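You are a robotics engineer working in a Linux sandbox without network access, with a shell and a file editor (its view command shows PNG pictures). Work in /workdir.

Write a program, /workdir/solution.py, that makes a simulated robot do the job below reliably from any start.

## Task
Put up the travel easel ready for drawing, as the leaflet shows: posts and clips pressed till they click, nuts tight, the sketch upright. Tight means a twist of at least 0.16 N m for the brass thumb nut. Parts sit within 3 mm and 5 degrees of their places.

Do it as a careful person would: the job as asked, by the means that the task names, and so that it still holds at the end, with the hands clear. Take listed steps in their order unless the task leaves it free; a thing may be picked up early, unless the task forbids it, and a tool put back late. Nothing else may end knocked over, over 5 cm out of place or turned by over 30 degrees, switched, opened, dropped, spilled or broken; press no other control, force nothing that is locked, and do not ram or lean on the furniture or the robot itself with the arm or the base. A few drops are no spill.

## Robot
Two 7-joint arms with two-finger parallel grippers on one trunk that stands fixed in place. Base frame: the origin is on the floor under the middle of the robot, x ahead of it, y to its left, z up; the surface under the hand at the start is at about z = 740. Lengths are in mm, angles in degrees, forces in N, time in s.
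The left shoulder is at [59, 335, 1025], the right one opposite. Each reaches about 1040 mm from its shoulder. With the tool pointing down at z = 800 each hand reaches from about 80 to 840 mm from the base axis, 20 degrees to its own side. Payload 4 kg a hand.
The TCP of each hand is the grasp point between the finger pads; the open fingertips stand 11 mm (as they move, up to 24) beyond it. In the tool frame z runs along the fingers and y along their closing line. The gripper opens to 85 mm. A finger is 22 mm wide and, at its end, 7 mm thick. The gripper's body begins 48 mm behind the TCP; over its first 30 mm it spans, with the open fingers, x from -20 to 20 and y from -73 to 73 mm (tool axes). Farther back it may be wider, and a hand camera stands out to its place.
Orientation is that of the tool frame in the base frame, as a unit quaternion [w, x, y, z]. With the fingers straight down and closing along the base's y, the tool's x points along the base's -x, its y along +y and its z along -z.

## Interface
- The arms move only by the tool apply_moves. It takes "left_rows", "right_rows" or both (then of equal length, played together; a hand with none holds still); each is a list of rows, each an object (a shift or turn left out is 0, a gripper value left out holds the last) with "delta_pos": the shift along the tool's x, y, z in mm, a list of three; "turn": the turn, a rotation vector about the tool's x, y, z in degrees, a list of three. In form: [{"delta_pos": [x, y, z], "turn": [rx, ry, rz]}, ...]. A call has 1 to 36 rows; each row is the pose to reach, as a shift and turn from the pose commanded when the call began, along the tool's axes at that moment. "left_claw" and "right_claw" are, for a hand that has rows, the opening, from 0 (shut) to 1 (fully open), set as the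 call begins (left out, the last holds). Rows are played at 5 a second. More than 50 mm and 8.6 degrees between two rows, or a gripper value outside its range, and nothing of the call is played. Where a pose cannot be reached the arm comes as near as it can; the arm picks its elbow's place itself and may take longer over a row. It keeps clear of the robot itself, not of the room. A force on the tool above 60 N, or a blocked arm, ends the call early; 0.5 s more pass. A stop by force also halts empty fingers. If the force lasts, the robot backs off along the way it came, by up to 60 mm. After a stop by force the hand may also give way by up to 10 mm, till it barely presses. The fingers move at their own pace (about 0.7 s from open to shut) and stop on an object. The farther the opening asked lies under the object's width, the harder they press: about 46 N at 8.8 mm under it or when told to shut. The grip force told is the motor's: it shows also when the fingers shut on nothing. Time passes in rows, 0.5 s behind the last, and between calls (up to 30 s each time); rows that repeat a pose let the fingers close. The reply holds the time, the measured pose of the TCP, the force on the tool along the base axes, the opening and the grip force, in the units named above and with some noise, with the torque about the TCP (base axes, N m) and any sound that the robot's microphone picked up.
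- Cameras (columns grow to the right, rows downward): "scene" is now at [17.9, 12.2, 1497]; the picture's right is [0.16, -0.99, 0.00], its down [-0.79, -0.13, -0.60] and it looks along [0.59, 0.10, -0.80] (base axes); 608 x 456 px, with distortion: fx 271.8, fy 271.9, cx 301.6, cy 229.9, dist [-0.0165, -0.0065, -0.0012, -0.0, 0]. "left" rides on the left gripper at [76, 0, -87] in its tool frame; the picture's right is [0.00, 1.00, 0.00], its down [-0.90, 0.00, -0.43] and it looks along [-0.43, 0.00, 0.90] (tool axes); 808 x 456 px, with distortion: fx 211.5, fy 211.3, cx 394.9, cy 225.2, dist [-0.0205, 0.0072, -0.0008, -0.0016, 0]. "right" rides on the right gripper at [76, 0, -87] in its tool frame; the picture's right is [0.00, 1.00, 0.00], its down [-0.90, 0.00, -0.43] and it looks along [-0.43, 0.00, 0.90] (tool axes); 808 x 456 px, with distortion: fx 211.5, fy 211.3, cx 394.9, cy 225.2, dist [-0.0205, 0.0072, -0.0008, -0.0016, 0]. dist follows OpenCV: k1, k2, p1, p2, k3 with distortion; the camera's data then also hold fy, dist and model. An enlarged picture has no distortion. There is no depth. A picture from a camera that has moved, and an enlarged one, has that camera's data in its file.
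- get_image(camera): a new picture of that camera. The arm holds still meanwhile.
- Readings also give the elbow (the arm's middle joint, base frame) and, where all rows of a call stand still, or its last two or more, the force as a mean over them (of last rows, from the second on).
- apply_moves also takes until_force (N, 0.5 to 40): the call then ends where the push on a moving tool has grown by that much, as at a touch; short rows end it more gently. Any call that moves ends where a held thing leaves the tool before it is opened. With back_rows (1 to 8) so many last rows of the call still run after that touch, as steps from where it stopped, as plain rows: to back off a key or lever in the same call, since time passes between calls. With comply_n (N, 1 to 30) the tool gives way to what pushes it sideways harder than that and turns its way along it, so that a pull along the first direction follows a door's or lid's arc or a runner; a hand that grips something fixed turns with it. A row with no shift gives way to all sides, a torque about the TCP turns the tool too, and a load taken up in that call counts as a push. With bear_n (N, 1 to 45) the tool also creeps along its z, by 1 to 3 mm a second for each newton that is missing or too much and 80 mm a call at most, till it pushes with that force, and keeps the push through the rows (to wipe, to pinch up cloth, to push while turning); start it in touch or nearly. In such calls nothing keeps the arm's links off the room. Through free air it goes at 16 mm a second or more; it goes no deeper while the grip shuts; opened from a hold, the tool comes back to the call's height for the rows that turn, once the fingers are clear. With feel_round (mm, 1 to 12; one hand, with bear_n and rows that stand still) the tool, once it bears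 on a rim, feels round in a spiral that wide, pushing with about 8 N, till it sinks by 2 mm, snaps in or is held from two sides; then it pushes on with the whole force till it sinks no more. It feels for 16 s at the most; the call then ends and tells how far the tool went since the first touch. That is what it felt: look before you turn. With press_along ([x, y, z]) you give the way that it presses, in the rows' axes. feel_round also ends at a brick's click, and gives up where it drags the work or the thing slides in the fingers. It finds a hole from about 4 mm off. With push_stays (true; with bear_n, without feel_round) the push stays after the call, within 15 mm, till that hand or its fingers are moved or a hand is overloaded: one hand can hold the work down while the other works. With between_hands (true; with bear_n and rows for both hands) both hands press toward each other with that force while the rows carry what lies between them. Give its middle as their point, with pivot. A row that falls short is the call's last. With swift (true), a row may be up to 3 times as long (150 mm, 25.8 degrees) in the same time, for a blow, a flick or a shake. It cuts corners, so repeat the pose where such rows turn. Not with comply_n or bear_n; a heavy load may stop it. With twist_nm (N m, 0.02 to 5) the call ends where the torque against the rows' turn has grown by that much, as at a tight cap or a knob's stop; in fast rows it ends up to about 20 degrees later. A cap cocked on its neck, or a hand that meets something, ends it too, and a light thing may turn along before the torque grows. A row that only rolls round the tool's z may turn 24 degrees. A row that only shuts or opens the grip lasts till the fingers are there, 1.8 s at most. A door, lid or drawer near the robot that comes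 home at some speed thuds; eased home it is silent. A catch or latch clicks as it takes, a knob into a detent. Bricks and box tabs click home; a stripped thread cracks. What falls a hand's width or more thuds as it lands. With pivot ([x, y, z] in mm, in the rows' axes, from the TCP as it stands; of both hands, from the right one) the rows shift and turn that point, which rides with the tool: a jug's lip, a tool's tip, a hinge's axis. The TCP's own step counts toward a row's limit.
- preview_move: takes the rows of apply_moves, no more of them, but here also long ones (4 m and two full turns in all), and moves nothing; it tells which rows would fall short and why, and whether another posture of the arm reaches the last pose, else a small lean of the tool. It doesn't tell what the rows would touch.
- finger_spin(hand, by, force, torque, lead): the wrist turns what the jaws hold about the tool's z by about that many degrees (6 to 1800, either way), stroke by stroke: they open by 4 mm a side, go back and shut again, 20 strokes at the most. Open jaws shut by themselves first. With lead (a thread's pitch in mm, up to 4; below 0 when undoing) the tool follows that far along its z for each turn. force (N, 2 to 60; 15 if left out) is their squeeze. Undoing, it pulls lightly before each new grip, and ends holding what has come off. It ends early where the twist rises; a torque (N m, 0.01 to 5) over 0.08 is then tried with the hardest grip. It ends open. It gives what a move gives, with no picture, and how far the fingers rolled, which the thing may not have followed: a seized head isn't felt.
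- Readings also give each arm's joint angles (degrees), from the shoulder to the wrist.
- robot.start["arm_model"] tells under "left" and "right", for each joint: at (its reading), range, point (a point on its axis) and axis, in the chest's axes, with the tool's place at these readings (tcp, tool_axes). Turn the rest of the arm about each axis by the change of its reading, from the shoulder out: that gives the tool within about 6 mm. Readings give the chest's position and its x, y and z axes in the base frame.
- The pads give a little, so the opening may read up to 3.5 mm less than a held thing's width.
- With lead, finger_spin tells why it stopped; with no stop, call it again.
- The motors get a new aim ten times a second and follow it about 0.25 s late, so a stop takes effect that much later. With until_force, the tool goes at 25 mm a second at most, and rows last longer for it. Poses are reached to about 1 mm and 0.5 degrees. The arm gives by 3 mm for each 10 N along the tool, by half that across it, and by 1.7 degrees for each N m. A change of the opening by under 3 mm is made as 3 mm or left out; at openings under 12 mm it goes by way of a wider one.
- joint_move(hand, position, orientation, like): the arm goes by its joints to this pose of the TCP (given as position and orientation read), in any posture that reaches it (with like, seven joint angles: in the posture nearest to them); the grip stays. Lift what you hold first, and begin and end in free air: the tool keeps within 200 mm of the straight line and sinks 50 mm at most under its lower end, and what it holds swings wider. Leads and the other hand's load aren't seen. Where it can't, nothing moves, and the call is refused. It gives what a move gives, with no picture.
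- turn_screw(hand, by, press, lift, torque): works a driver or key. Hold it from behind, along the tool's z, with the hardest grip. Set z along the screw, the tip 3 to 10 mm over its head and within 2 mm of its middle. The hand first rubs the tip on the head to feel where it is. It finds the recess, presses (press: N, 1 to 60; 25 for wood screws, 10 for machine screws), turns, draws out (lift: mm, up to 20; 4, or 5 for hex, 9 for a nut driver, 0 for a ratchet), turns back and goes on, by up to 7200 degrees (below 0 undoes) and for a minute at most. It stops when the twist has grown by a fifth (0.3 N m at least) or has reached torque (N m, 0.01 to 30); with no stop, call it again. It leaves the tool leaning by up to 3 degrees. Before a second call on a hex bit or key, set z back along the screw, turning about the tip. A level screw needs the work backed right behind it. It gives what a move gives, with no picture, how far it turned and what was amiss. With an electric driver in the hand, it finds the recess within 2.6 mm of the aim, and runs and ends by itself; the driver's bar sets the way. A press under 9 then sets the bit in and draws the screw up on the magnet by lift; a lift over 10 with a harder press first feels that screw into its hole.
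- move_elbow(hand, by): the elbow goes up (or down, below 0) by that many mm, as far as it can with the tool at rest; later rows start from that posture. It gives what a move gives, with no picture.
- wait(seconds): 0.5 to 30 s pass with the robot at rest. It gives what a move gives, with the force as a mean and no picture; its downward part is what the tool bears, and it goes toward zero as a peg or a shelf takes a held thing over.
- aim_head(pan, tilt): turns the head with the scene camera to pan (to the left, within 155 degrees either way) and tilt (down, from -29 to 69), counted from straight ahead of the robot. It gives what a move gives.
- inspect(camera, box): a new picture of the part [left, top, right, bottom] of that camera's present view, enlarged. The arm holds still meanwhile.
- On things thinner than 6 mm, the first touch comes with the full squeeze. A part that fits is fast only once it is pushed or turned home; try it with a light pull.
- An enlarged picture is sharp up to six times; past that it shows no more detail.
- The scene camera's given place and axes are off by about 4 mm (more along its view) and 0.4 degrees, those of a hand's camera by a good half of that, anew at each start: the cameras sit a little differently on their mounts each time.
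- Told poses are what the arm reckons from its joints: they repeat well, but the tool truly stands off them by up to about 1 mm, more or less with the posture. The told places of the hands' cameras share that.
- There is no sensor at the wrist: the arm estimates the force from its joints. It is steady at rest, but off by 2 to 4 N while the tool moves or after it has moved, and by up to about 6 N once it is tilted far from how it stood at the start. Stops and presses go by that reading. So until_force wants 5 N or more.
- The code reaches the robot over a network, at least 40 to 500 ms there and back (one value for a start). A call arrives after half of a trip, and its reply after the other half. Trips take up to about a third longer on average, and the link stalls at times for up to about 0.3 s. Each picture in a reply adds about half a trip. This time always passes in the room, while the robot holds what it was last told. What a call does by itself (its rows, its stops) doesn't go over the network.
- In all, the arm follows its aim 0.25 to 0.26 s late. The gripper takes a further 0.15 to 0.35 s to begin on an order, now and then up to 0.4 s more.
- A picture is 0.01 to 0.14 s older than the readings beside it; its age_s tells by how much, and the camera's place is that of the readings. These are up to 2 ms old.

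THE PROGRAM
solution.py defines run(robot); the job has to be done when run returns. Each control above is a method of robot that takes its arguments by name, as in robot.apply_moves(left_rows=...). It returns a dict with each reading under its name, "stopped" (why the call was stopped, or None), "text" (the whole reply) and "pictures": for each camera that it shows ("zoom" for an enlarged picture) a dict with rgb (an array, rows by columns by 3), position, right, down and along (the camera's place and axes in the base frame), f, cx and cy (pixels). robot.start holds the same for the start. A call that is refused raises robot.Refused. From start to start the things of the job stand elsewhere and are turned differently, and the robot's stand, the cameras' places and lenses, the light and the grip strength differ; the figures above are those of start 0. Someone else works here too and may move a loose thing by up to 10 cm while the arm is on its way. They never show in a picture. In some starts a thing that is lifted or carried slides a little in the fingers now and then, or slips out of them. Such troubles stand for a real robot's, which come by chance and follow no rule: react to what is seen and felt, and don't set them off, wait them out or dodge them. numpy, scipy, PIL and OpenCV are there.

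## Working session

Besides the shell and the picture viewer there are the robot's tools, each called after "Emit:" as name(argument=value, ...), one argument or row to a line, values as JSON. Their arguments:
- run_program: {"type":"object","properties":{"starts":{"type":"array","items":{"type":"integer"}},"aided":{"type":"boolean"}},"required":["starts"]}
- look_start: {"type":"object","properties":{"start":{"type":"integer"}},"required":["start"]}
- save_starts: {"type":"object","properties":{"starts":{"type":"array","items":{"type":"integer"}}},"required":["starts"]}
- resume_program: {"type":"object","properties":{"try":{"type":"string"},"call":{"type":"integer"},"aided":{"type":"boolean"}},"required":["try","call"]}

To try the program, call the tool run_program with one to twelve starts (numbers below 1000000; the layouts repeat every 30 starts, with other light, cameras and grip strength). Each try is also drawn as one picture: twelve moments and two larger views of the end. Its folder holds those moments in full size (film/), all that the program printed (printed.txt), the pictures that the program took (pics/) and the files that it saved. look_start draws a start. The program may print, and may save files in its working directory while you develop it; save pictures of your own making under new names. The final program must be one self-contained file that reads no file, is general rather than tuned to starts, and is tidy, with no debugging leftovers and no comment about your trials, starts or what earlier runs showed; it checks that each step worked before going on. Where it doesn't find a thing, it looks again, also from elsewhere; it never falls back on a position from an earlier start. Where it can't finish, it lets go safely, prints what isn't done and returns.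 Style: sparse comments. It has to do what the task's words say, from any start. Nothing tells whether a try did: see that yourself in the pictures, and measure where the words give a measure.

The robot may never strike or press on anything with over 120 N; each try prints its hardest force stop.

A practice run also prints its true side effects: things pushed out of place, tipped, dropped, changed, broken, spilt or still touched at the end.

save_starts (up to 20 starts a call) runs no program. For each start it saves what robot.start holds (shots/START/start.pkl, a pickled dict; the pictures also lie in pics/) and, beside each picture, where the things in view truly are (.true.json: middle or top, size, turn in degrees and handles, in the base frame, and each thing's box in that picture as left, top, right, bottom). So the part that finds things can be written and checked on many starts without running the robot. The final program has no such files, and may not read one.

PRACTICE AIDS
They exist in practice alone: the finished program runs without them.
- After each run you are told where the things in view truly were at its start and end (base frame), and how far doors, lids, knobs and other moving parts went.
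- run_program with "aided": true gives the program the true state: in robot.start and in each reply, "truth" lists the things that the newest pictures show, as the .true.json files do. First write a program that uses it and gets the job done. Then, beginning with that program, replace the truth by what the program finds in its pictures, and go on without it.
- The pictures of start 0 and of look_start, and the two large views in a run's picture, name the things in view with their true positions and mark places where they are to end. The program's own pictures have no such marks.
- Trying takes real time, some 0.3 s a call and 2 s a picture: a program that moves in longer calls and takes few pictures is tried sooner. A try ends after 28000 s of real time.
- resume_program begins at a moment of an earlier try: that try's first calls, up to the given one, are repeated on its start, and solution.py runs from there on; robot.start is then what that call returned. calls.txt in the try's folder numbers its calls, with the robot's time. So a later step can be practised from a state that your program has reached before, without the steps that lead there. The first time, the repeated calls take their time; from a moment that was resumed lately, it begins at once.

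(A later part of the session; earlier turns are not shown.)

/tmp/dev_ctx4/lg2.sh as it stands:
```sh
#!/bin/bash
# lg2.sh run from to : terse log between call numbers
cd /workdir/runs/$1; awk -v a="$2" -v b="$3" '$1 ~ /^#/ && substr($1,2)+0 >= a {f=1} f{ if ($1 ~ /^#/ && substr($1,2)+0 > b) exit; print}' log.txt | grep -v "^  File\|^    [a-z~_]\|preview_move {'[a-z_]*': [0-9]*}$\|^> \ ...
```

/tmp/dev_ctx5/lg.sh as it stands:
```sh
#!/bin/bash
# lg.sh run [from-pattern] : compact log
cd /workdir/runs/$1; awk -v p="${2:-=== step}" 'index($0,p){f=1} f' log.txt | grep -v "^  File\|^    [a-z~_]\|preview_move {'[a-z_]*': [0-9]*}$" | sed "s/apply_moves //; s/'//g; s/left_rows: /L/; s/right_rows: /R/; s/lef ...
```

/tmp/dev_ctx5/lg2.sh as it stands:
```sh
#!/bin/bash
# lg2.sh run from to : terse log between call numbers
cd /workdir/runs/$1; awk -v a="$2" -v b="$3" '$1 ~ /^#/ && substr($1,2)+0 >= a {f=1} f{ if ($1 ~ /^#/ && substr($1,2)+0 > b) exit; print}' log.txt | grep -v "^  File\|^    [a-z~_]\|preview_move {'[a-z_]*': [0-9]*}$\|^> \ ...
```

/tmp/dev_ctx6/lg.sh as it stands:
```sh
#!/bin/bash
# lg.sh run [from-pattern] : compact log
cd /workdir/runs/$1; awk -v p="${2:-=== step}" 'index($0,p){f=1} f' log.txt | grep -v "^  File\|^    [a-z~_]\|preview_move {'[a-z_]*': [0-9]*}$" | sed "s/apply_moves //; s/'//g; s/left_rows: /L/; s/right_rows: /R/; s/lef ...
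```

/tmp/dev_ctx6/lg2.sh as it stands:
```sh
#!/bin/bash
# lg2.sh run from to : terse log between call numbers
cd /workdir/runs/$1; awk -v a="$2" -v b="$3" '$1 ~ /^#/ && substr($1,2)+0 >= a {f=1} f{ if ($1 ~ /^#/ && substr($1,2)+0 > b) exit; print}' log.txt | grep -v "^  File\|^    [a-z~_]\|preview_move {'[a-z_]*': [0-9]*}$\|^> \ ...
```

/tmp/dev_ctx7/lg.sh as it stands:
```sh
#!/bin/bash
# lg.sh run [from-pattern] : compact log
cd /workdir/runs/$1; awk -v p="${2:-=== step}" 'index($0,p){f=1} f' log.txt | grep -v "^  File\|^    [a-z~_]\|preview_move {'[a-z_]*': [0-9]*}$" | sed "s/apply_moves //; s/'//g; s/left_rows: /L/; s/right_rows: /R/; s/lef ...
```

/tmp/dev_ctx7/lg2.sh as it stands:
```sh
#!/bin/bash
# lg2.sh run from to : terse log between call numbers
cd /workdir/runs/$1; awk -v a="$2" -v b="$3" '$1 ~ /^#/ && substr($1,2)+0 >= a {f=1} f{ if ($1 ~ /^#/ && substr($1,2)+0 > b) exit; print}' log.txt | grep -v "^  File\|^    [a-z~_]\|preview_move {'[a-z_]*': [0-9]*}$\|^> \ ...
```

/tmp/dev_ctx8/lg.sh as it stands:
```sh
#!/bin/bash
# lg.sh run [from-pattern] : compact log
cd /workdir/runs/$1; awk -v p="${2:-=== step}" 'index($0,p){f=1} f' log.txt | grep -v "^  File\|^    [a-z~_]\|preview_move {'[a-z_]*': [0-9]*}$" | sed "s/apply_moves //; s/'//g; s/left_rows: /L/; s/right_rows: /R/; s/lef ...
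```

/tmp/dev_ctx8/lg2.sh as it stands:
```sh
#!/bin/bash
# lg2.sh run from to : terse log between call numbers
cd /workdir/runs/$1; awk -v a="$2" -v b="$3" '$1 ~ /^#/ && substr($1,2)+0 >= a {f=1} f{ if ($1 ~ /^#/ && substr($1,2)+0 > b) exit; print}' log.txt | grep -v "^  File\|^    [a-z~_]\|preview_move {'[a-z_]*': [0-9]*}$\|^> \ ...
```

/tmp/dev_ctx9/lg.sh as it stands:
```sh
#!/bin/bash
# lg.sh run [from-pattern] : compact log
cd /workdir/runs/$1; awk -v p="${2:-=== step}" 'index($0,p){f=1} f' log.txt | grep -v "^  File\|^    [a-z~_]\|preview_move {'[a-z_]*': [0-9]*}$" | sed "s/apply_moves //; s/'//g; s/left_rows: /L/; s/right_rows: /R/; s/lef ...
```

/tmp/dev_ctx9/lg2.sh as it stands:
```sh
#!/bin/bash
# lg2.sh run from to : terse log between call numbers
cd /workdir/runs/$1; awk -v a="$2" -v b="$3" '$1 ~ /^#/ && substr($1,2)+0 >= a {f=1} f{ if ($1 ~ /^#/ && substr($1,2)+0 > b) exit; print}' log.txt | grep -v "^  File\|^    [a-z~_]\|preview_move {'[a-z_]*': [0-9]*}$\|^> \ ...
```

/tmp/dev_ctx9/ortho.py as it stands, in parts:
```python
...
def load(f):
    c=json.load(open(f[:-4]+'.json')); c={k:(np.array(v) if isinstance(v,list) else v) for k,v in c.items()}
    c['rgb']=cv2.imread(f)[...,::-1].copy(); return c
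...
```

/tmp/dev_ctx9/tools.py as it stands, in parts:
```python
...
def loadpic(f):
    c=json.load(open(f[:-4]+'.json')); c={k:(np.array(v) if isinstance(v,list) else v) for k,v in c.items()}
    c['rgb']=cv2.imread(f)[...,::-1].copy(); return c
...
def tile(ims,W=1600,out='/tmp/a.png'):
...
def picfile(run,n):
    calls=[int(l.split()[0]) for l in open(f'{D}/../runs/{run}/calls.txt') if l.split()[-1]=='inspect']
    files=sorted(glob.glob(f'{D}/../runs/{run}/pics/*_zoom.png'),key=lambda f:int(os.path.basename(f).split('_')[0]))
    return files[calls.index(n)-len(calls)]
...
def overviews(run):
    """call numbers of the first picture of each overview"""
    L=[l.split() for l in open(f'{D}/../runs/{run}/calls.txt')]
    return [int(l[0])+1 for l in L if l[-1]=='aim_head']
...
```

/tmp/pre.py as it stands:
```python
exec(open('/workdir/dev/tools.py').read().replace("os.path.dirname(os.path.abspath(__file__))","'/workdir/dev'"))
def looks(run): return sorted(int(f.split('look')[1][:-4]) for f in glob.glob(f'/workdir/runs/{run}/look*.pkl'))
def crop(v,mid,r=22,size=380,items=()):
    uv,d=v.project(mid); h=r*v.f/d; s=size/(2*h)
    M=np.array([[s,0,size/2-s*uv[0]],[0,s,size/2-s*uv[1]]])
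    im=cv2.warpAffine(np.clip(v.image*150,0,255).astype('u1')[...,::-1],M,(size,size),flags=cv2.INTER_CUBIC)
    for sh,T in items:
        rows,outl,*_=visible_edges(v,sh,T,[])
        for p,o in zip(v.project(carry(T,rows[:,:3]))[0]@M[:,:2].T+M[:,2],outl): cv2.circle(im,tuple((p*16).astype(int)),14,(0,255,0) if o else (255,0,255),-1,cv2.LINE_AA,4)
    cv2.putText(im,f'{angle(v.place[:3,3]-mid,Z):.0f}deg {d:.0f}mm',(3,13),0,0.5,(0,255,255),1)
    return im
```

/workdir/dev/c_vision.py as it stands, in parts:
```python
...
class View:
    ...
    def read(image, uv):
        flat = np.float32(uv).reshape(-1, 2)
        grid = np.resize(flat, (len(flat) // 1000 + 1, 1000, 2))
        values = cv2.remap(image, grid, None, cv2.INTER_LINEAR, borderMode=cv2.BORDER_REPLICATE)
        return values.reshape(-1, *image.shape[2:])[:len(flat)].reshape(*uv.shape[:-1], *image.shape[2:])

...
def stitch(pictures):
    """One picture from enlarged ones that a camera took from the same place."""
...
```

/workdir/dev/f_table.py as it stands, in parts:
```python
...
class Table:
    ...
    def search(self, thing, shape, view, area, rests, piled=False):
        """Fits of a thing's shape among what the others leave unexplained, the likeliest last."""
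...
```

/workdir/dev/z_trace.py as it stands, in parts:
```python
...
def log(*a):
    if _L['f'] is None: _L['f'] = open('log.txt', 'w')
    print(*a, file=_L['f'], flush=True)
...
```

View /tmp/a.png

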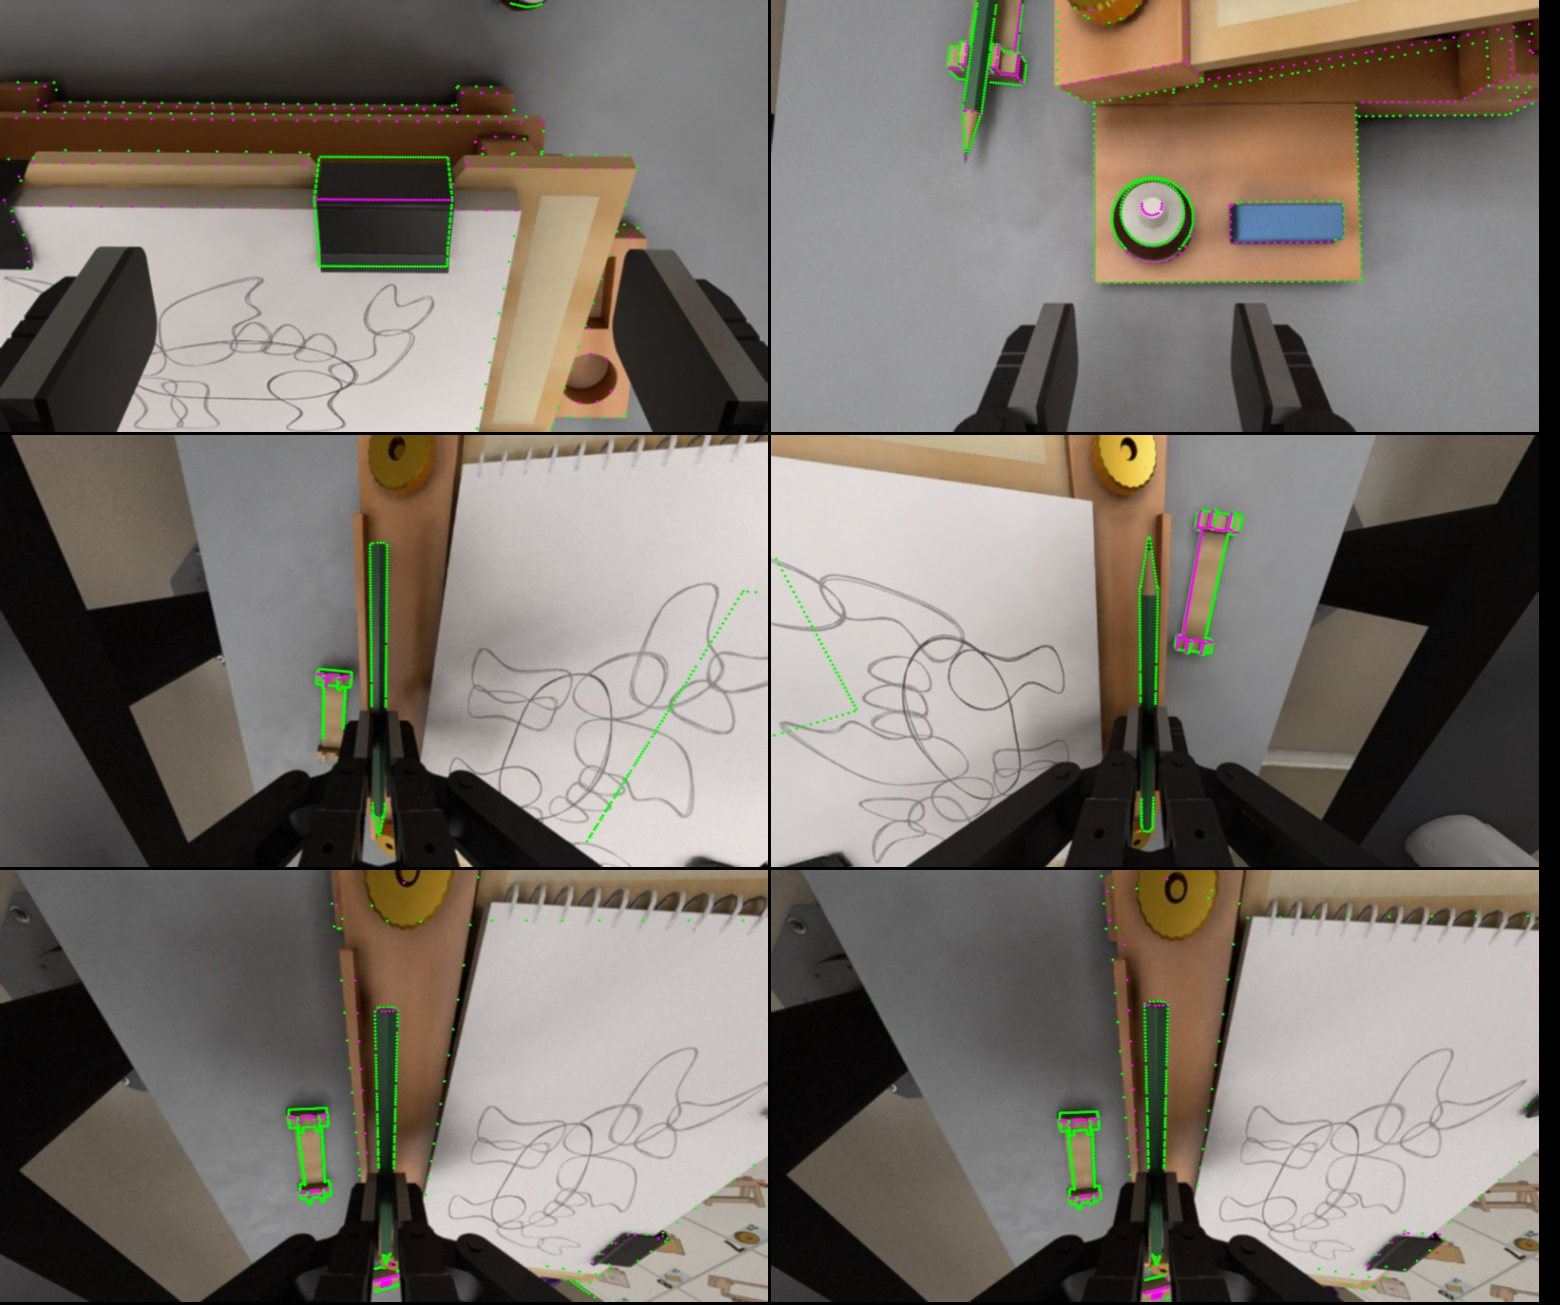

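```bash
cd /workdir/dev; ./lg2.sh 028_start123 283 424 240 | grep -v "^plan" | sed 's/| stops so far: 1, the hardest at 60 N//; s/the commanded pose now lies.*//' | cut -c1-190
```

```text
#285 {L15, claw: 1.0} p[399.7,570.3,1028.2] F[-2.6,-1.1,-0.6] w85.1 g0.1 
#287 {R17, claw: 1.0} p[696.8,-104.6,850.0] F[0.7,-0.7,1.0] w85.1 g0.1 
#289 {R5, claw: 0.59} p[703.4,-110.8,812.8] F[0.5,0.1,0.1] w50.4 g0.1 
#290 {R13, until_force: 9} p[707.8,-116.0,782.0] F[0.9,-0.4,1.0] w50.4 g0.1 
feel left 0.1
#291 {R1, claw: 0.0} p[707.9,-115.9,782.2] F[1.0,-0.4,1.2] w0.0 g36.8 
#292 {R1, claw: 0.59} p[707.9,-115.9,782.2] F[0.8,-0.3,1.1] w49.6 g0.1 
#293 {R6} p[695.6,-102.3,849.9] F[1.3,-0.4,0.6] w49.6 g0.0 
! take: the clip did not come between the fingers
fits 1.00/0.87 0.66/0.66 0.56/0.63 0.63/0.66 0.26/0.72 0.57/0.63 0.65/0.67 0.46/0.79 0.40/0.81 0.55/0.77 0.35/0.81 0.47/0.68 0.45/0.75 0.49/0.68
! attempt: the clip did not come between the fingers
> attempt the left clip 
> find_lost 
> survey 
> send_home right
#295 {R17, claw: 1.0} p[402.1,-570.9,1031.8] F[-1.0,-0.3,1.2] w85.1 g0.0 
#296 {R2} p[399.9,-569.8,1030.9] F[-0.4,-1.1,1.7] w85.1 g0.0 
#297 aim_head {pan: 4, tilt: 53} 
#305 {R16, claw: 1.0} p[712.6,-121.7,964.6] F[-0.8,-1.1,0.4] w85.1 g0.1 
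> take right clip   
#309 {R9, claw: 1.0} p[650.2,-115.3,852.2] F[0.2,-0.7,2.4] w85.1 g0.2 
#311 {R5, claw: 0.59} p[649.2,-115.5,814.9] F[0.9,-0.5,1.5] w50.4 g0.1 
#312 {R13, until_force: 9} p[649.4,-114.8,782.3] F[-1.2,-0.9,1.5] w50.4 g0.0 
feel left -0.2
#313 {R1, claw: 0.0} p[649.6,-115.3,782.6] F[-1.9,0.0,0.1] w40.1 g48.2 
#314 {R5} p[649.2,-114.8,817.5] F[0.1,0.0,0.7] w40.1 g48.5 
fits 1.00/0.81 0.61/0.68 0.60/0.69 0.40/0.44 0.31/0.30 0.67/0.72 0.34/0.43 0.46/0.74 0.47/0.74 0.36/0.72 0.26/0.48 0.46/0.74 0.25/0.49 0.45/0.71
took True [ 8.2  0.  17.8] r[-69.6  69.4 -69.2]
> lay_down right 
#316 {R11} p[687.0,-200.6,796.3] F[-0.2,-1.2,3.1] w40.1 g48.5 
fits 0.95/0.93
held [ 8.  -0.  17.9] r[-70.   69.9 -68.9]
#318 {R2} p[687.4,-199.8,792.0] F[-1.1,0.0,2.1] w40.1 g48.2 
#319 {R7, until_force: 6} p[688.3,-200.1,782.6] F[-0.6,-0.4,5.7] w40.1 g48.6 
feel left 1.2
#320 {R1, claw: 0.59} p[686.7,-200.4,780.4] F[0.2,0.2,1.4] w50.0 g0.2 
#321 {R6} p[688.6,-200.3,850.8] F[-1.0,-2.0,0.0] w50.0 g0.2 
> take left clip   
> send_home right
#323 {R15, claw: 1.0} p[399.1,-569.5,1030.1] F[0.2,-0.3,1.4] w84.7 g0.0 
#325 {L21, claw: 1.0} p[543.6,57.6,942.0] F[-3.2,-1.5,0.5] w85.1 g0.0 
#326 {L12, claw: 1.0} p[615.3,-200.6,810.1] F[-3.9,0.0,0.4] w85.1 g0.0 
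#328 {L5, claw: 0.59} p[646.4,-200.5,791.1] F[-5.5,-0.3,0.0] w50.4 g0.0 
#329 {L13, until_force: 9} p[673.9,-199.4,774.6] F[-4.8,-1.6,1.6] w50.4 g0.0 
feel left -0.1
#330 {L1, claw: 0.0} p[673.9,-200.2,774.9] F[-4.8,-1.2,0.5] w40.1 g48.0 
#331 {L5} p[674.2,-199.5,810.1] F[-3.1,-0.8,-1.4] w40.1 g48.3 
fits 1.00/0.93 0.39/0.94 0.39/0.94 0.29/0.88 0.26/0.86 0.39/0.94 0.31/0.51 0.34/0.89 0.36/0.94 0.27/0.88 0.36/0.45 0.33/0.89 0.35/0.93 0.59/0.93
took True [ 1.9  0.  23.5] r[-23.5  23.5 -87.9]
#333 {L17} p[691.3,176.3,930.6] F[-2.3,-0.4,-0.5] w40.1 g48.6 
> aim left the left clip
fits 1.00/0.93
held [ 2.  -0.  24.1] r[-22.9  23.  -87.9]
fits 0.85/0.78 0.82/0.78 0.35/0.79 0.51/0.73 0.84/0.77 0.59/0.72
easel [568.  105.4 739.8] r[  0.2  -0.  -87.4]
#335 {L2} p[674.5,174.1,925.0] F[-1.0,-0.1,-1.8] w40.1 g47.8 
#336 {L15, until_force: 8} p[656.8,174.4,916.5] F[-0.3,1.1,0.1] w40.1 g48.4 
feel left 0.5
> aim left the left clip
fits 0.99/0.99
held [ 1.7 -0.  24.4] r[-22.7  22.7 -88. ]
fits 0.83/0.82 0.83/0.82 0.58/0.83 0.49/0.82 0.88/0.76 0.55/0.76
easel [568.2 105.1 739.7] r[  0.2  -0.1 -87.2]
#338 {L1, claw: 0.59} p[656.3,174.4,915.1] F[-1.7,0.6,-2.4] w50.0 g0.1 
#339 {L6} p[661.5,174.9,984.9] F[-1.0,0.8,-1.7] w50.0 g0.2 
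fits 0.86/0.84 0.77/0.84 0.55/0.84 0.42/0.73 0.84/0.81 0.58/0.86
easel [568.4 105.  740.1] r[  0.1  -0.2 -87.3]
fits 0.86/0.84 0.77/0.84 0.55/0.84 0.42/0.73 0.84/0.81 0.58/0.86 0.19/0.81 0.19/0.81 0.81/0.93 0.99/0.96 0.61/1.00
check the left clip off 6.3 [-0.1  3.4  2.8  0.  -0.3  0.2] 0.61 1.0
> fasten_clip the left clip
#342 {L5, claw: 0.0} p[667.6,174.6,950.5] F[-2.5,-0.1,-0.9] w0.0 g39.3 
#344 {R21, claw: 0.0} p[448.6,126.3,892.6] F[-0.3,-1.0,1.4] w0.0 g39.3 
#345 {R4, claw: 0.0} p[449.4,164.0,862.7] F[0.2,-0.7,0.1] w0.0 g39.1 
#346 {R5} p[449.7,164.3,828.1] F[1.0,-0.7,1.0] w0.0 g39.0 
#347 {R2} p[455.4,165.7,831.9] F[-1.4,1.6,0.8] w0.0 g38.8 
#348 {L5} p[675.2,174.4,917.2] F[-2.9,0.4,-0.7] w0.0 g39.2 
#349 {L11, until_force: 7} p[659.3,174.7,910.2] F[-0.8,1.5,0.4] w0.0 g38.9 STOP  10 (left hand): touch; 
feel left 4.2
#350 {L6, bear_n: 11.1, press_along: [-0.97, -0.0, 0.25]} p[656.2,175.8,909.7] F[9.9,2.3,2.8] w0.0 g38.2 
#351 {L6, bear_n: 19.1, press_along: [-0.97, 0.0, 0.24]} p[653.1,177.3,910.1] F[16.6,2.7,6.0] w0.0 g38.7 
#352 {L6, bear_n: 27.1, press_along: [-0.97, 0.0, 0.23]} p[649.2,178.5,910.2] F[23.5,3.9,8.5] w0.0 g39.2 
#353 {L6, bear_n: 35.1, press_along: [-0.98, -0.0, 0.21]} p[644.6,179.8,912.4] F[31.2,4.9,14.2] w0.0 g39.0 | heard: snap / stops so far: 1, the hardest at 60 N
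#354 {L6, bear_n: 1.0, press_along: [-0.98, -0.01, 0.2]} p[651.0,176.1,906.6] F[1.6,3.4,3.0] w0.0 g38.3 
#355 {L2} p[655.2,174.6,906.3] F[-2.7,0.8,-1.6] w0.0 g39.3 
#356 {L2} p[657.5,176.1,909.5] F[-2.9,0.6,-2.5] w0.0 g39.0 
#357 {L6} p[644.9,175.6,978.9] F[-1.7,0.5,-2.9] w0.0 g39.1 
#358 {R2} p[448.2,165.0,828.4] F[-0.9,-0.4,3.0] w0.0 g39.0 
#359 {R2} p[444.0,165.5,828.3] F[-0.3,-0.9,2.4] w0.0 g39.6 
#360 {R6} p[444.4,166.1,898.5] F[-1.0,1.2,2.2] w0.0 g39.6 
> send_home right
#362 {R21, claw: 1.0} p[417.4,-499.2,1017.2] F[0.2,-0.3,0.7] w85.1 g0.1 
#363 {R2} p[420.7,-499.8,1015.9] F[-0.3,-0.8,1.0] w85.1 g0.0 
#364 {R4, claw: 1.0} p[399.5,-570.2,1029.6] F[0.5,-1.4,0.9] w85.1 g0.1 
#365 {L1, claw: 1.0} p[645.1,175.8,978.9] F[-1.4,0.5,-2.1] w85.1 g0.0 
fits 0.38/0.74 0.86/0.81 0.46/0.75 0.61/0.83 0.88/0.81 0.66/0.83
easel [564.6 107.6 739.9] r[  0.2  -0.2 -86.2]
fits 0.38/0.74 0.86/0.81 0.46/0.75 0.61/0.83 0.88/0.81 0.66/0.83 0.98/0.98
check the left clip off 1.5 [ 1.4  0.2  0.2  0.4 -0.  -0.1] 0.98 0.98
=== step 13 the right clip call 366 real 1476
> attempt the right clip 
> take left clip   
#368 {L21, claw: 1.0} p[456.9,-147.4,867.1] F[-2.5,0.3,-0.6] w85.1 g0.0 
#369 {L4, claw: 1.0} p[448.6,-164.5,841.5] F[-3.4,-0.5,0.6] w85.1 g0.0 
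#371 {L5, claw: 0.59} p[467.5,-157.2,808.1] F[-3.6,-0.6,0.5] w50.4 g0.1 
#372 {L13, until_force: 9} p[481.9,-152.1,780.6] F[-3.6,0.0,1.0] w50.4 g0.0 
feel left 0.1
#373 {L1, claw: 0.0} p[481.8,-152.1,780.8] F[-3.6,-0.1,0.9] w40.1 g47.9 
#374 {L5} p[481.6,-152.1,815.9] F[-2.6,-1.1,-1.7] w40.1 g47.7 
fits 1.00/0.92 0.28/0.98 0.41/0.93 0.24/0.88 0.30/0.95 0.40/0.93 0.24/0.88 0.44/0.88 0.44/0.85 0.39/0.60 0.29/0.58 0.47/0.90 0.44/0.59 0.58/0.94
took True [-5.5 -0.  21.7] r[-46.7 -46.7  80.8]
> lay_down left 
#376 {L21} p[595.1,-154.7,801.0] F[-3.0,-0.7,-0.7] w40.1 g47.7 
#377 {L5} p[605.0,-156.0,777.8] F[-2.9,1.0,0.2] w40.1 g48.6 
fits 1.00/0.85
held [-5.4  0.1 21.1] r[-47.3 -47.2  80.5]
#379 {L2} p[607.0,-154.6,770.4] F[-2.8,0.8,-0.5] w40.1 g48.5 
#380 {L7, until_force: 6} p[606.5,-154.9,763.1] F[-3.4,0.6,3.0] w40.1 g48.2 
feel left 1.6
#381 {L1, claw: 0.59} p[606.1,-154.8,761.3] F[-4.4,0.3,-1.0] w50.0 g0.1 
#382 {L6} p[542.0,-155.4,789.8] F[-2.7,-0.9,-0.1] w50.0 g0.0 
> take left clip   
#384 {L21, claw: 1.0} p[580.8,-154.1,831.5] F[-2.8,0.9,-0.2] w84.7 g0.1 
#385 {L7, claw: 1.0} p[590.1,-155.0,837.5] F[-2.4,1.2,-1.3] w85.1 g0.1 
#387 {L5, claw: 0.59} p[604.7,-155.4,800.8] F[-2.8,-0.1,-0.3] w50.0 g0.0 
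#388 {L12, until_force: 9} p[616.2,-155.0,772.1] F[-4.0,0.1,0.5] w50.0 g0.0 
feel left 0.4
#389 {L1, claw: 0.0} p[616.2,-155.1,772.4] F[-4.0,0.0,0.6] w40.1 g48.5 
#390 {L5} p[615.9,-155.8,807.3] F[-3.2,1.0,-2.1] w40.1 g48.1 
fits 0.98/0.86 0.47/0.81 0.37/0.85 0.47/0.81 0.24/0.83 0.38/0.84 0.46/0.81 0.23/0.81 0.49/0.89 0.30/0.52 0.23/0.81 0.49/0.89 0.23/0.81 0.53/0.78
took True [ 0.2  0.1 24.2] r[-11.7  11.6 -89.9]
#392 {L21} p[662.9,-21.1,983.8] F[-2.5,-0.3,-0.5] w40.1 g48.0 
#393 {L12} p[689.2,51.8,932.1] F[-2.8,1.1,-0.6] w40.1 g47.9 
> aim left the right clip
fits 1.00/0.99
held [ 0.3  0.  24. ] r[-11.3  11.1 -89.9]
fits 0.94/0.87
easel [565.2 107.7 739.9] r[  0.1  -0.1 -86.2]
#395 {L2} p[674.1,49.1,924.3] F[-1.1,-1.0,-0.6] w40.1 g47.6 
#396 {L15, until_force: 8} p[655.9,48.7,916.2] F[-0.4,-0.4,0.3] w40.1 g47.9 
feel left 0.1
> aim left the right clip
fits 1.00/0.99
held [ 0.4 -0.  23.9] r[-11.1  11.  -89.9]
fits 0.78/0.66 0.79/0.79 0.55/0.76 0.46/0.73 0.87/0.78 0.58/0.67
easel [565.2 107.1 739.7] r[  0.3  -0.2 -86.2]
#398 {L1, claw: 0.59} p[655.9,48.7,916.1] F[-0.4,-0.4,0.4] w50.0 g0.0 
#399 {L6} p[643.2,47.4,984.7] F[-2.5,-0.4,0.3] w50.0 g0.1 
fits 0.77/0.77 0.81/0.77 0.35/0.75 0.49/0.73 0.81/0.77 0.45/0.75
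easel [564.6 107.1 739.7] r[  0.2  -0.1 -86.3]
fits 0.77/0.77 0.81/0.77 0.35/0.75 0.49/0.73 0.81/0.77 0.45/0.75 0.14/0.89 0.14/0.89 0.99/0.98 0.71/0.95 0.99/0.99
check the right clip off 7.5 [-0.7  2.   2.8 -0.6  0.  -0.1] 0.99 0.99
> fasten_clip the right clip
#402 {L4, claw: 0.0} p[670.8,49.7,950.2] F[-1.7,-1.1,-0.7] w0.0 g37.5 
#404 {R19, claw: 0.0} p[453.7,35.1,863.3] F[-1.4,-0.7,0.9] w0.0 g39.1 
#405 {R5} p[452.7,34.2,827.2] F[-0.1,-1.8,1.2] w0.0 g39.1 
#406 {R2} p[459.8,35.5,831.0] F[-2.2,-0.4,1.4] w0.0 g38.4 
#407 {L5} p[676.9,49.5,916.0] F[-1.1,-0.9,-0.3] w0.0 g37.8 
#408 {L10, until_force: 7} p[663.0,48.5,909.3] F[3.8,-0.7,0.4] w0.0 g39.0 
feel left 4.3
#409 {L6, bear_n: 12.83, press_along: [-0.97, 0.0, 0.25]} p[660.7,48.4,910.0] F[11.7,-1.1,3.3] w0.0 g38.9 
#410 {L6, bear_n: 20.83, press_along: [-0.97, -0.0, 0.24]} p[658.2,48.2,911.5] F[18.3,-0.6,6.7] w0.0 g38.8 
#411 {L6, bear_n: 28.83, press_along: [-0.97, -0.01, 0.22]} p[654.4,47.7,913.6] F[25.7,-2.1,11.9] w0.0 g39.0 | heard: snap / stops so far: 1, the hardest at 60 N
#412 {L6, bear_n: 1.0, press_along: [-0.98, -0.01, 0.21]} p[660.1,47.7,908.6] F[0.2,-0.2,2.9] w0.0 g38.8 
#413 {L2} p[665.6,47.8,909.4] F[-4.4,1.6,-0.9] w0.0 g37.3 
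#414 {L2} p[667.0,47.8,911.8] F[-4.8,0.4,-0.7] w0.0 g37.5 
#415 {L6} p[654.9,47.1,980.8] F[-2.7,0.2,-1.7] w0.0 g37.8 
#416 {R2} p[453.6,35.2,828.1] F[0.4,-1.4,0.0] w0.0 g39.4 
#417 {R2} p[450.3,35.3,827.0] F[0.1,-0.2,-0.4] w0.0 g39.8 
#418 {R6} p[450.0,36.0,897.7] F[-0.9,-0.9,1.7] w0.0 g39.1 
> send_home right
#420 {R18, claw: 1.0} p[403.4,-570.4,1030.2] F[-0.5,-2.5,1.3] w85.1 g0.0 
#421 {R2} p[400.4,-569.4,1030.0] F[-0.6,-1.7,0.7] w85.1 g0.1 
#422 {L1, claw: 1.0} p[654.8,47.2,980.6] F[-1.7,0.2,-1.4] w85.1 g0.1 
fits 0.81/0.75 0.78/0.76 0.32/0.78 0.60/0.70 0.78/0.79 0.58/0.70
easel [563.  107.6 739.8] r[  0.1  -0.2 -86.5]
fits 0.81/0.75 0.78/0.76 0.32/0.78 0.60/0.70 0.78/0.79 0.58/0.70 0.96/0.98
check the right clip off 1.0 [ 1.  -0.   0.2 -1.2  0.1 -0.1] 0.96 0.98
=== step 14 the eraser call 423 real 1616
> attempt the eraser 
> take left eraser   
```

```bash
cd /workdir/dev; cat > /tmp/b.py <<'EOF'
exec(open('/tmp/pre.py').read())
run='028_start123'; ims=[]
for n in (258,264,277,283,334,366):
    im=cv2.imread(picfile(run,n)); ims.append(cv2.convertScaleAbs(im,alpha=1.25))
tile(ims,W=1625)
EOF
python3 /tmp/b.py
```

```text
(no output)
```

View /tmp/a.png

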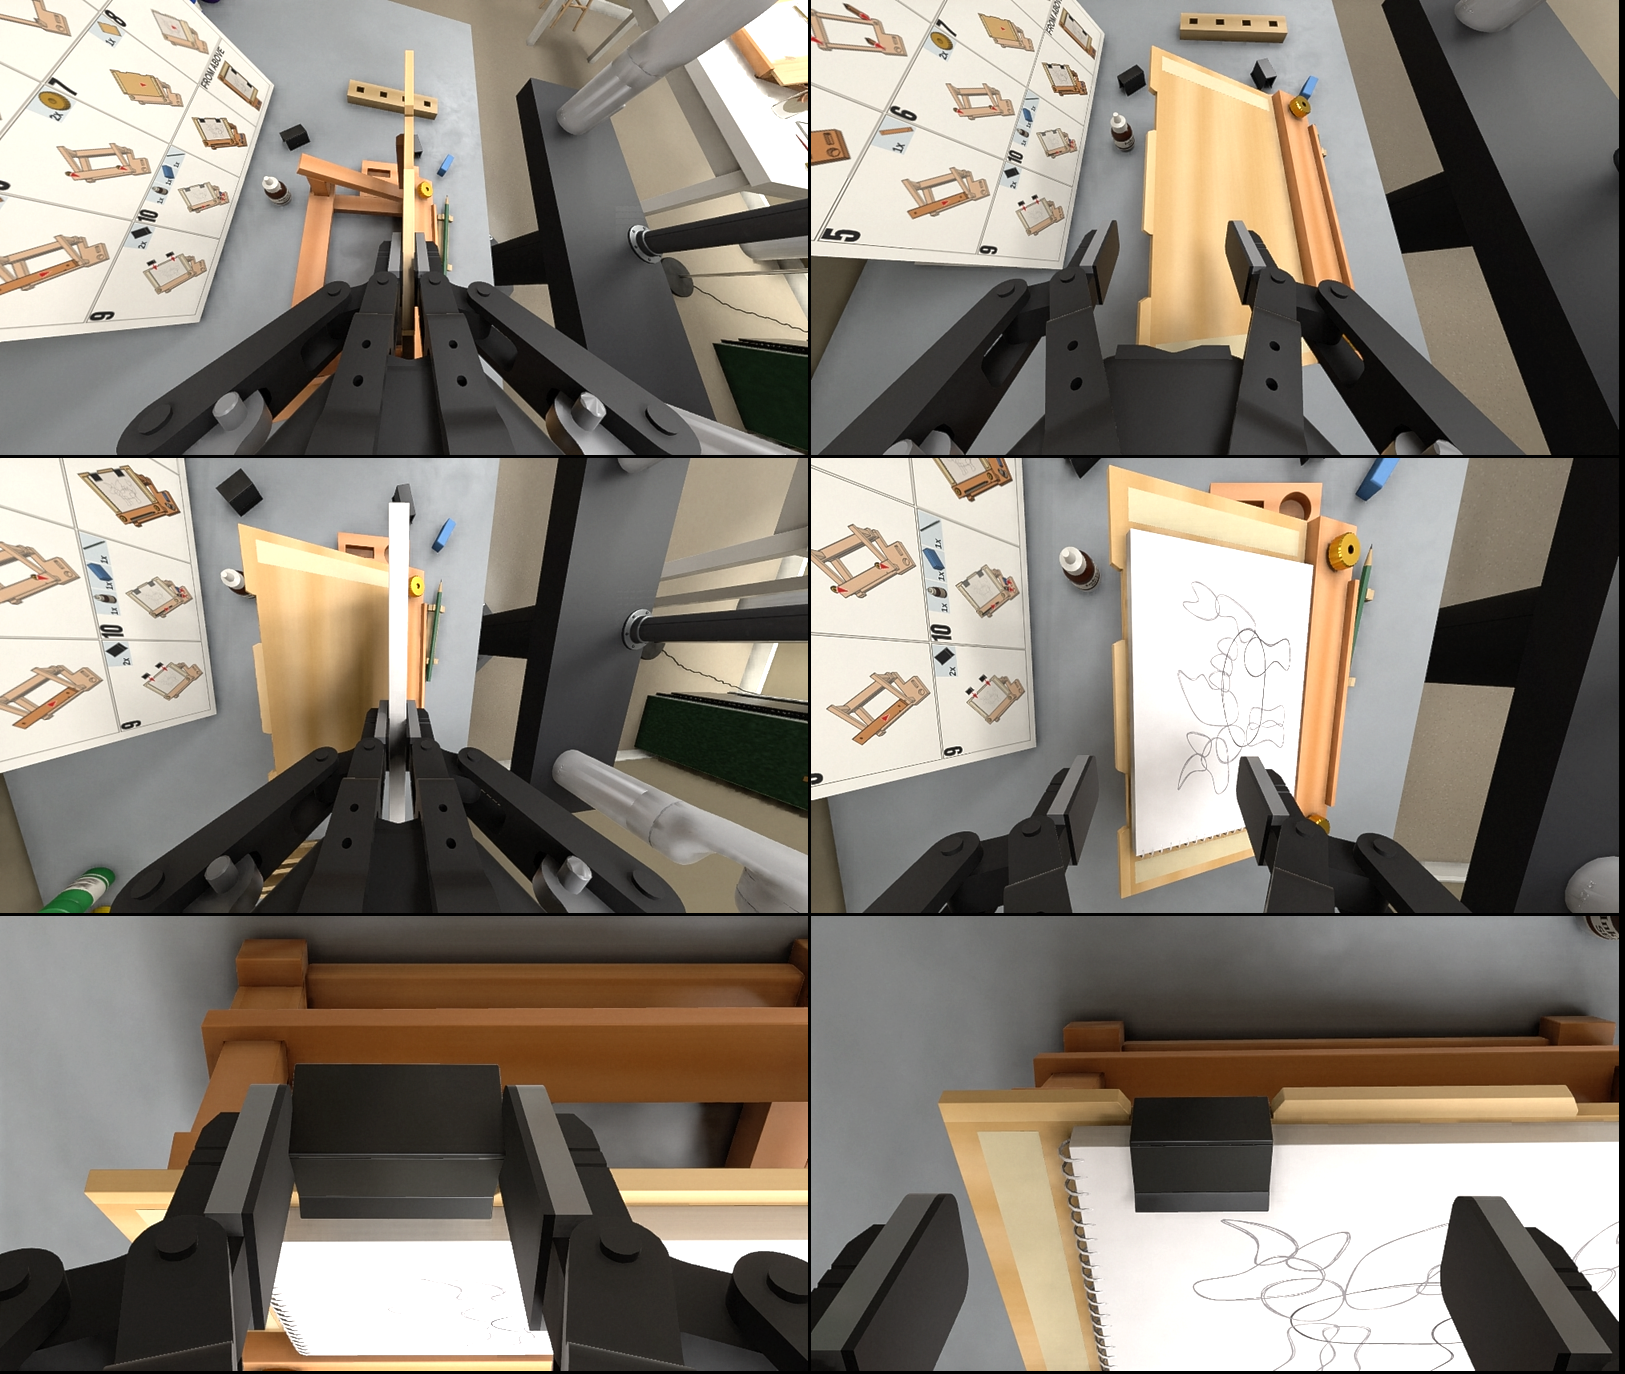

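```bash
cd /workdir/dev; python3 - <<'EOF'
import re,glob,collections
n=0; C=collections.Counter()
for run in sorted(glob.glob('/workdir/runs/02[0-58]_*')):
    try: L=open(run+'/log.txt').read().splitlines()
    except: continue
    n+=1; step=''; out=[]; kind=''; k=0
    for i,l in enumerate(L):
        if l.startswith('=== step'): step=l.split()[2]
        if l.startswith('> take'): kind=' '.join(l.split()[3:])
        if 'took True' in l: k+=1
        if 'left the tool' in l and '#' in l[:5]:
            out.append(f"{kind}(step {step}, carry {k}, z{re.search(r'p\[[^]]*,([^],]*)\]',l)[1]})"); C[kind]+=1
    last=[l for l in L if l.startswith('=== step')][-1].split()[2] if any(l.startswith('=== step') for l in L) else ''
    print(run[14:],'last',last,'carries',k,out)
print(n,C)
EOF
```

```text
020_start0 last 16 carries 19 []
020_start11 last 3 carries 4 []
020_start24 last 8 carries 17 []
020_start9 last  carries 0 []
021_start11 last 16 carries 21 []
021_start24 last 16 carries 20 []
021_start30 last 4 carries 4 []
021_start9 last 16 carries 19 []
022_start15 last 16 carries 20 []
022_start19 last 16 carries 20 ['bottle(step 15, carry 18, z823.9)']
022_start2 last 16 carries 21 []
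022_start25 last 13 carries 14 []
023_start10 last 16 carries 23 ['arm(step 6, carry 8, z801.0)', 'eraser(step 14, carry 20, z880.7)']
023_start3 last 16 carries 20 []
023_start4 last 16 carries 18 []
023_start5 last 16 carries 20 ['eraser(step 14, carry 18, z798.9)']
023_start55 last 16 carries 23 []
023_start6 last 16 carries 20 []
023_start7 last 13 carries 18 ['clip(step 13, carry 17, z966.7)']
023_start8 last 16 carries 19 []
024_start12 last 11 carries 14 ['pad(step 11, carry 14, z1064.6)']
024_start13 last 16 carries 23 []
024_start14 last 16 carries 26 ['board(step 10, carry 11, z936.3)']
024_start16 last 16 carries 21 ['ledge(step 7, carry 9, z909.0)', 'pad(step 11, carry 13, z927.1)']
024_start17 last 16 carries 21 []
024_start20 last 16 carries 22 ['short post(step 3, carry 4, z847.8)', 'arm(step 6, carry 9, z892.7)']
024_start21 last 16 carries 21 []
024_start48 last 16 carries 23 ['nut(step 9, carry 10, z806.2)']
025_start22 last 16 carries 20 []
025_start23 last 16 carries 20 ['board(step 10, carry 12, z937.5)', 'bottle(step 15, carry 18, z824.5)']
025_start26 last 16 carries 21 []
025_start28 last 16 carries 20 []
025_start29 last 16 carries 20 []
025_start37 last 16 carries 20 ['eraser(step 14, carry 18, z807.7)']
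025_start57 last 16 carries 21 []
025_start85 last 7 carries 8 []
028_start115 last 9 carries 12 []
028_start120 last 8 carries 9 []
028_start121 last 12 carries 15 ['clip(step 12, carry 14, z1141.1)']
028_start122 last 16 carries 20 []
028_start123 last 16 carries 21 []
028_start124 last 11 carries 13 ['arm(step 5, carry 6, z800.8)', 'pad(step 11, carry 13, z1066.2)']
028_start125 last 16 carries 20 []
028_start126 last 16 carries 21 []
44 Counter({'arm': 3, 'eraser': 3, 'pad': 3, 'bottle': 2, 'clip': 2, 'board': 2, 'ledge': 1, 'short post': 1, 'nut': 1})
```

```bash
cd /workdir/dev; ./lg.sh 028_start124 "=== step 11" 200 | head -22;  ./lg.sh 024_start12 "=== step 11" 200 | head -16; python3 - <<'EOF'
exec(open('/tmp/pre.py').read())
ims=[]
for run in ('028_start124','024_start12'):
    o=overviews(run); print(run,o)
    import re
    n=[int(re.search(r'#(\d+)',l)[1]) for l in open(f'/workdir/runs/{run}/log.txt') if 'left the tool' in l and '#' in l[:5]][-1]
    k=[x for x in o if x>n][0]
    p=stitch([loadpic(picfile(run,k+j)) for j in range(6)]); ims.append(cv2.resize(cv2.convertScaleAbs(p['rgb'][...,::-1],alpha=1.2),None,fx=0.65,fy=0.65,interpolation=cv2.INTER_AREA))
tile(ims,W=1600)
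EOF
```

```text
=== step 11 the pad call 325 real 1347
> put the pad
> attempt the pad 
   plan pad at [472. 338. 820.] up [  1 100   0] cost 0.0 0.0s [(0, 1, L, 0, 0.0, 0.0)]
> take left pad   
   #327 {L16, claw: 1.0} t1047 p[471.7,337.7,962.6] F[2.6,-1.5,0.9] w84.8 g0.3 j[7,18,12,101,-4,61,-12]
   #329 {L5, claw: 0.22} t1049 p[471.4,338.4,924.5] F[3.2,1.4,0.4] w18.8 g0.1 j[7,21,11,104,-5,54,-12]
   #330 {L13, until_force: 9} t1052 p[471.3,338.7,892.9] F[2.9,-0.3,1.8] w18.8 g0.0 j[7,24,11,108,-6,48,-11]
     feel left 0.2
   #331 {L1, claw: 0.0} t1054 p[471.4,338.7,893.1] F[3.0,-0.4,2.0] w9.2 g42.6 j[7,24,11,108,-6,48,-11]
   #332 {L5} t1055 p[471.7,338.6,927.6] F[0.6,0.1,0.1] w8.8 g42.7 j[7,21,11,105,-5,54,-12]
     fits 1.00/0.55
     took True [ -1.4  -4.6 147.1] r[-89.9  -0.3  -0.5]
> insert left the pad
   #334 {L21} t1057 p[471.6,337.6,1066.2] F[3.6,-0.7,-0.1] w0.0 g34.2 j[8,13,12,88,-2,78,-14] STOP stopped in row 4 (left hand): the held thing left the tool; the commanded pose is now the measured on
! insert: the pad slipped out
! attempt: the pad slipped out
> attempt the pad 
> check the pad
   #336 {L20, claw: 1.0} t1062 p[406.5,-47.5,1050.7] F[2.3,1.2,1.1] w85.3 g0.1 j[24,28,-25,73,-3,77,75]
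> measure_easel  
     fits 0.99/0.35
=== step 11 the pad call 306 real 1290
> put the pad
   plan pad at [662. 513. 746.] cost 0.2 0.0s [(0, 1, L, 15, 0.1, 0.1)]
> take left pad  
> send_home left
   #308 {L16, claw: 1.0} t976 p[399.2,569.5,1031.0] F[0.3,1.9,-0.9] w84.7 g0.1 j[-51,17,-21,90,6,74,20]
   #310 {L9, claw: 1.0} t979 p[638.6,515.1,959.1] F[1.0,1.5,-1.0] w84.7 g0.1 j[-37,39,-28,73,10,59,28]
   #312 {L5, claw: 0.22} t981 p[646.5,513.5,923.8] F[-0.3,1.9,0.3] w18.8 g0.1 j[-37,42,-28,75,12,54,25]
   #313 {L14, until_force: 9} t985 p[655.6,509.9,891.5] F[-1.4,0.9,-2.7] w18.8 g0.0 j[-36,45,-27,76,13,50,25]
     feel left -0.6
   #314 {L1, claw: 0.0} t987 p[655.7,510.1,891.6] F[-1.3,1.2,-2.7] w8.7 g37.5 j[-36,45,-27,76,13,50,25]
   #315 {L5} t989 p[655.3,509.7,926.5] F[0.6,0.8,-4.0] w8.7 g38.1 j[-36,43,-27,73,12,55,26]
     fits 0.85/0.47 0.85/0.47 0.64/0.47 0.64/0.47 0.85/0.47 0.78/0.47
     took True [-33.   -4.1 142. ] r[-89.6 -11.7 -11.8]
> insert left the pad
   #317 {L18} t991 p[655.2,510.0,1064.6] F[0.4,2.0,0.8] w0.0 g30.7 j[-34,38,-28,55,10,77,27] STOP stopped in row 4 (left hand): the held thing left the tool; the commanded pose is now the measured one
028_start124 [12, 158, 285, 342, 391, 442, 492, 542, 592, 641]
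024_start12 [10, 169, 324, 370, 418, 464, 512, 559, 608]
```

View /tmp/a.png

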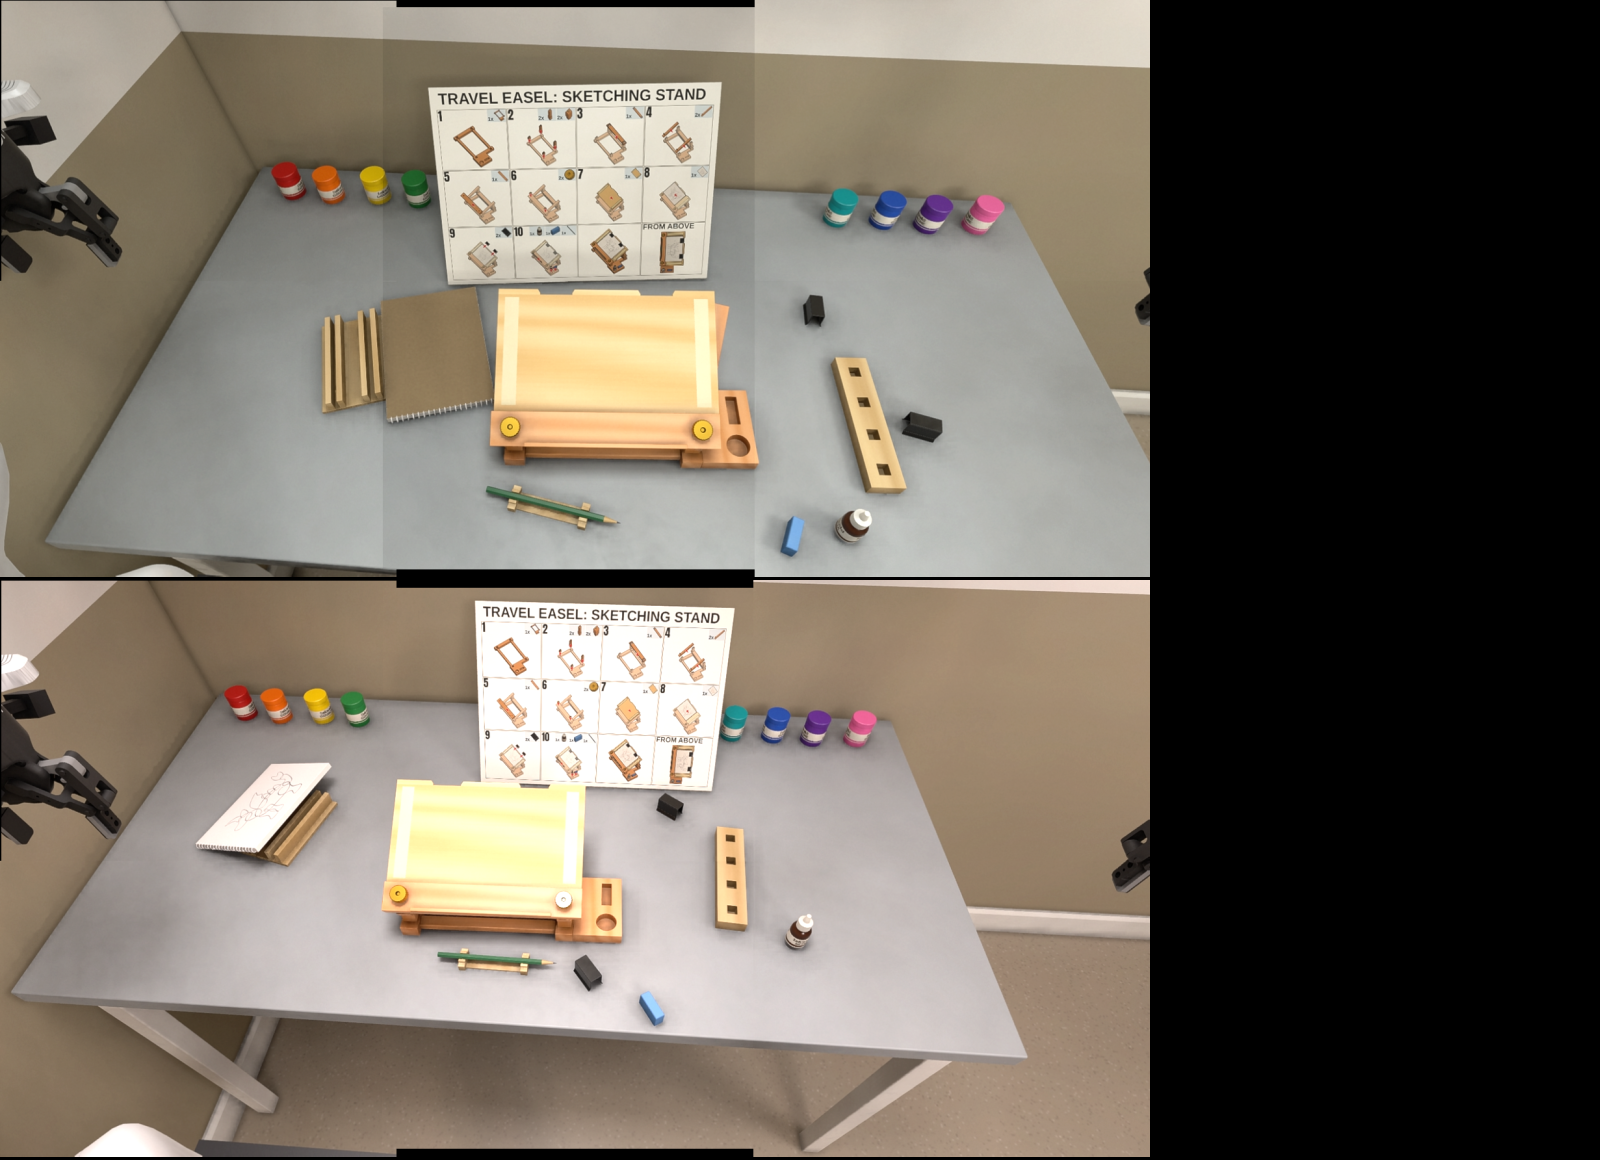

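```bash
cd /workdir/runs; grep -h "check the ledge off" 02[0-58]*/log.txt | awk '{$1=$2=$3=$4=""; print}' | cut -c1-60 | column -c 200; python3 - <<'EOF'
import pickle
s=pickle.load(open('/workdir/shots/0/start.pkl','rb'))
for j in s['arm_model']['left']['joints'] if 'joints' in s['arm_model']['left'] else [s['arm_model']['left']]: print(j)
EOF
```

```text
{'at': [-10.16, 25.14, -35.78, 86.69, 15.06, 73.04, 152.53], 'range': [[-175.0, 175.0], [-126.0, 126.0], [-175.0, 175.0], [2.0, 145.0], [-175.0, 175.0], [-117.0, 117.0], [-175.0, 175.0]], 'point': [[60.0, 330.0, -128.4], [59.1, 335.3, 0.0], [145.9, 357.3, 190.4], [231.5, 367.4, 382.5], [406.0, 269.8, 323.2], [495.8, 222.9, 292.3], [495.7, 222.8, 124.9]], 'axis': [[0.0, 0.0, -1.0], [-0.1763, 0.9843, 0.0], [0.4182, 0.0749, 0.9053], [0.378, 0.8919, -0.2484], [0.8488, -0.441, -0.2918], [0.4611, 0.8874, 0.0001], [0.0, 0.0001, -1.0]], 'slides': [False, False, False, False, False, False, False], 'tcp': [495.7, 222.8, -17.2], 'tool_axes': [[-1.0, -0.0003, 0.0], [-0.0003, 1.0, 0.0001], [0.0, 0.0001, -1.0]]}bash: column: command not found
```

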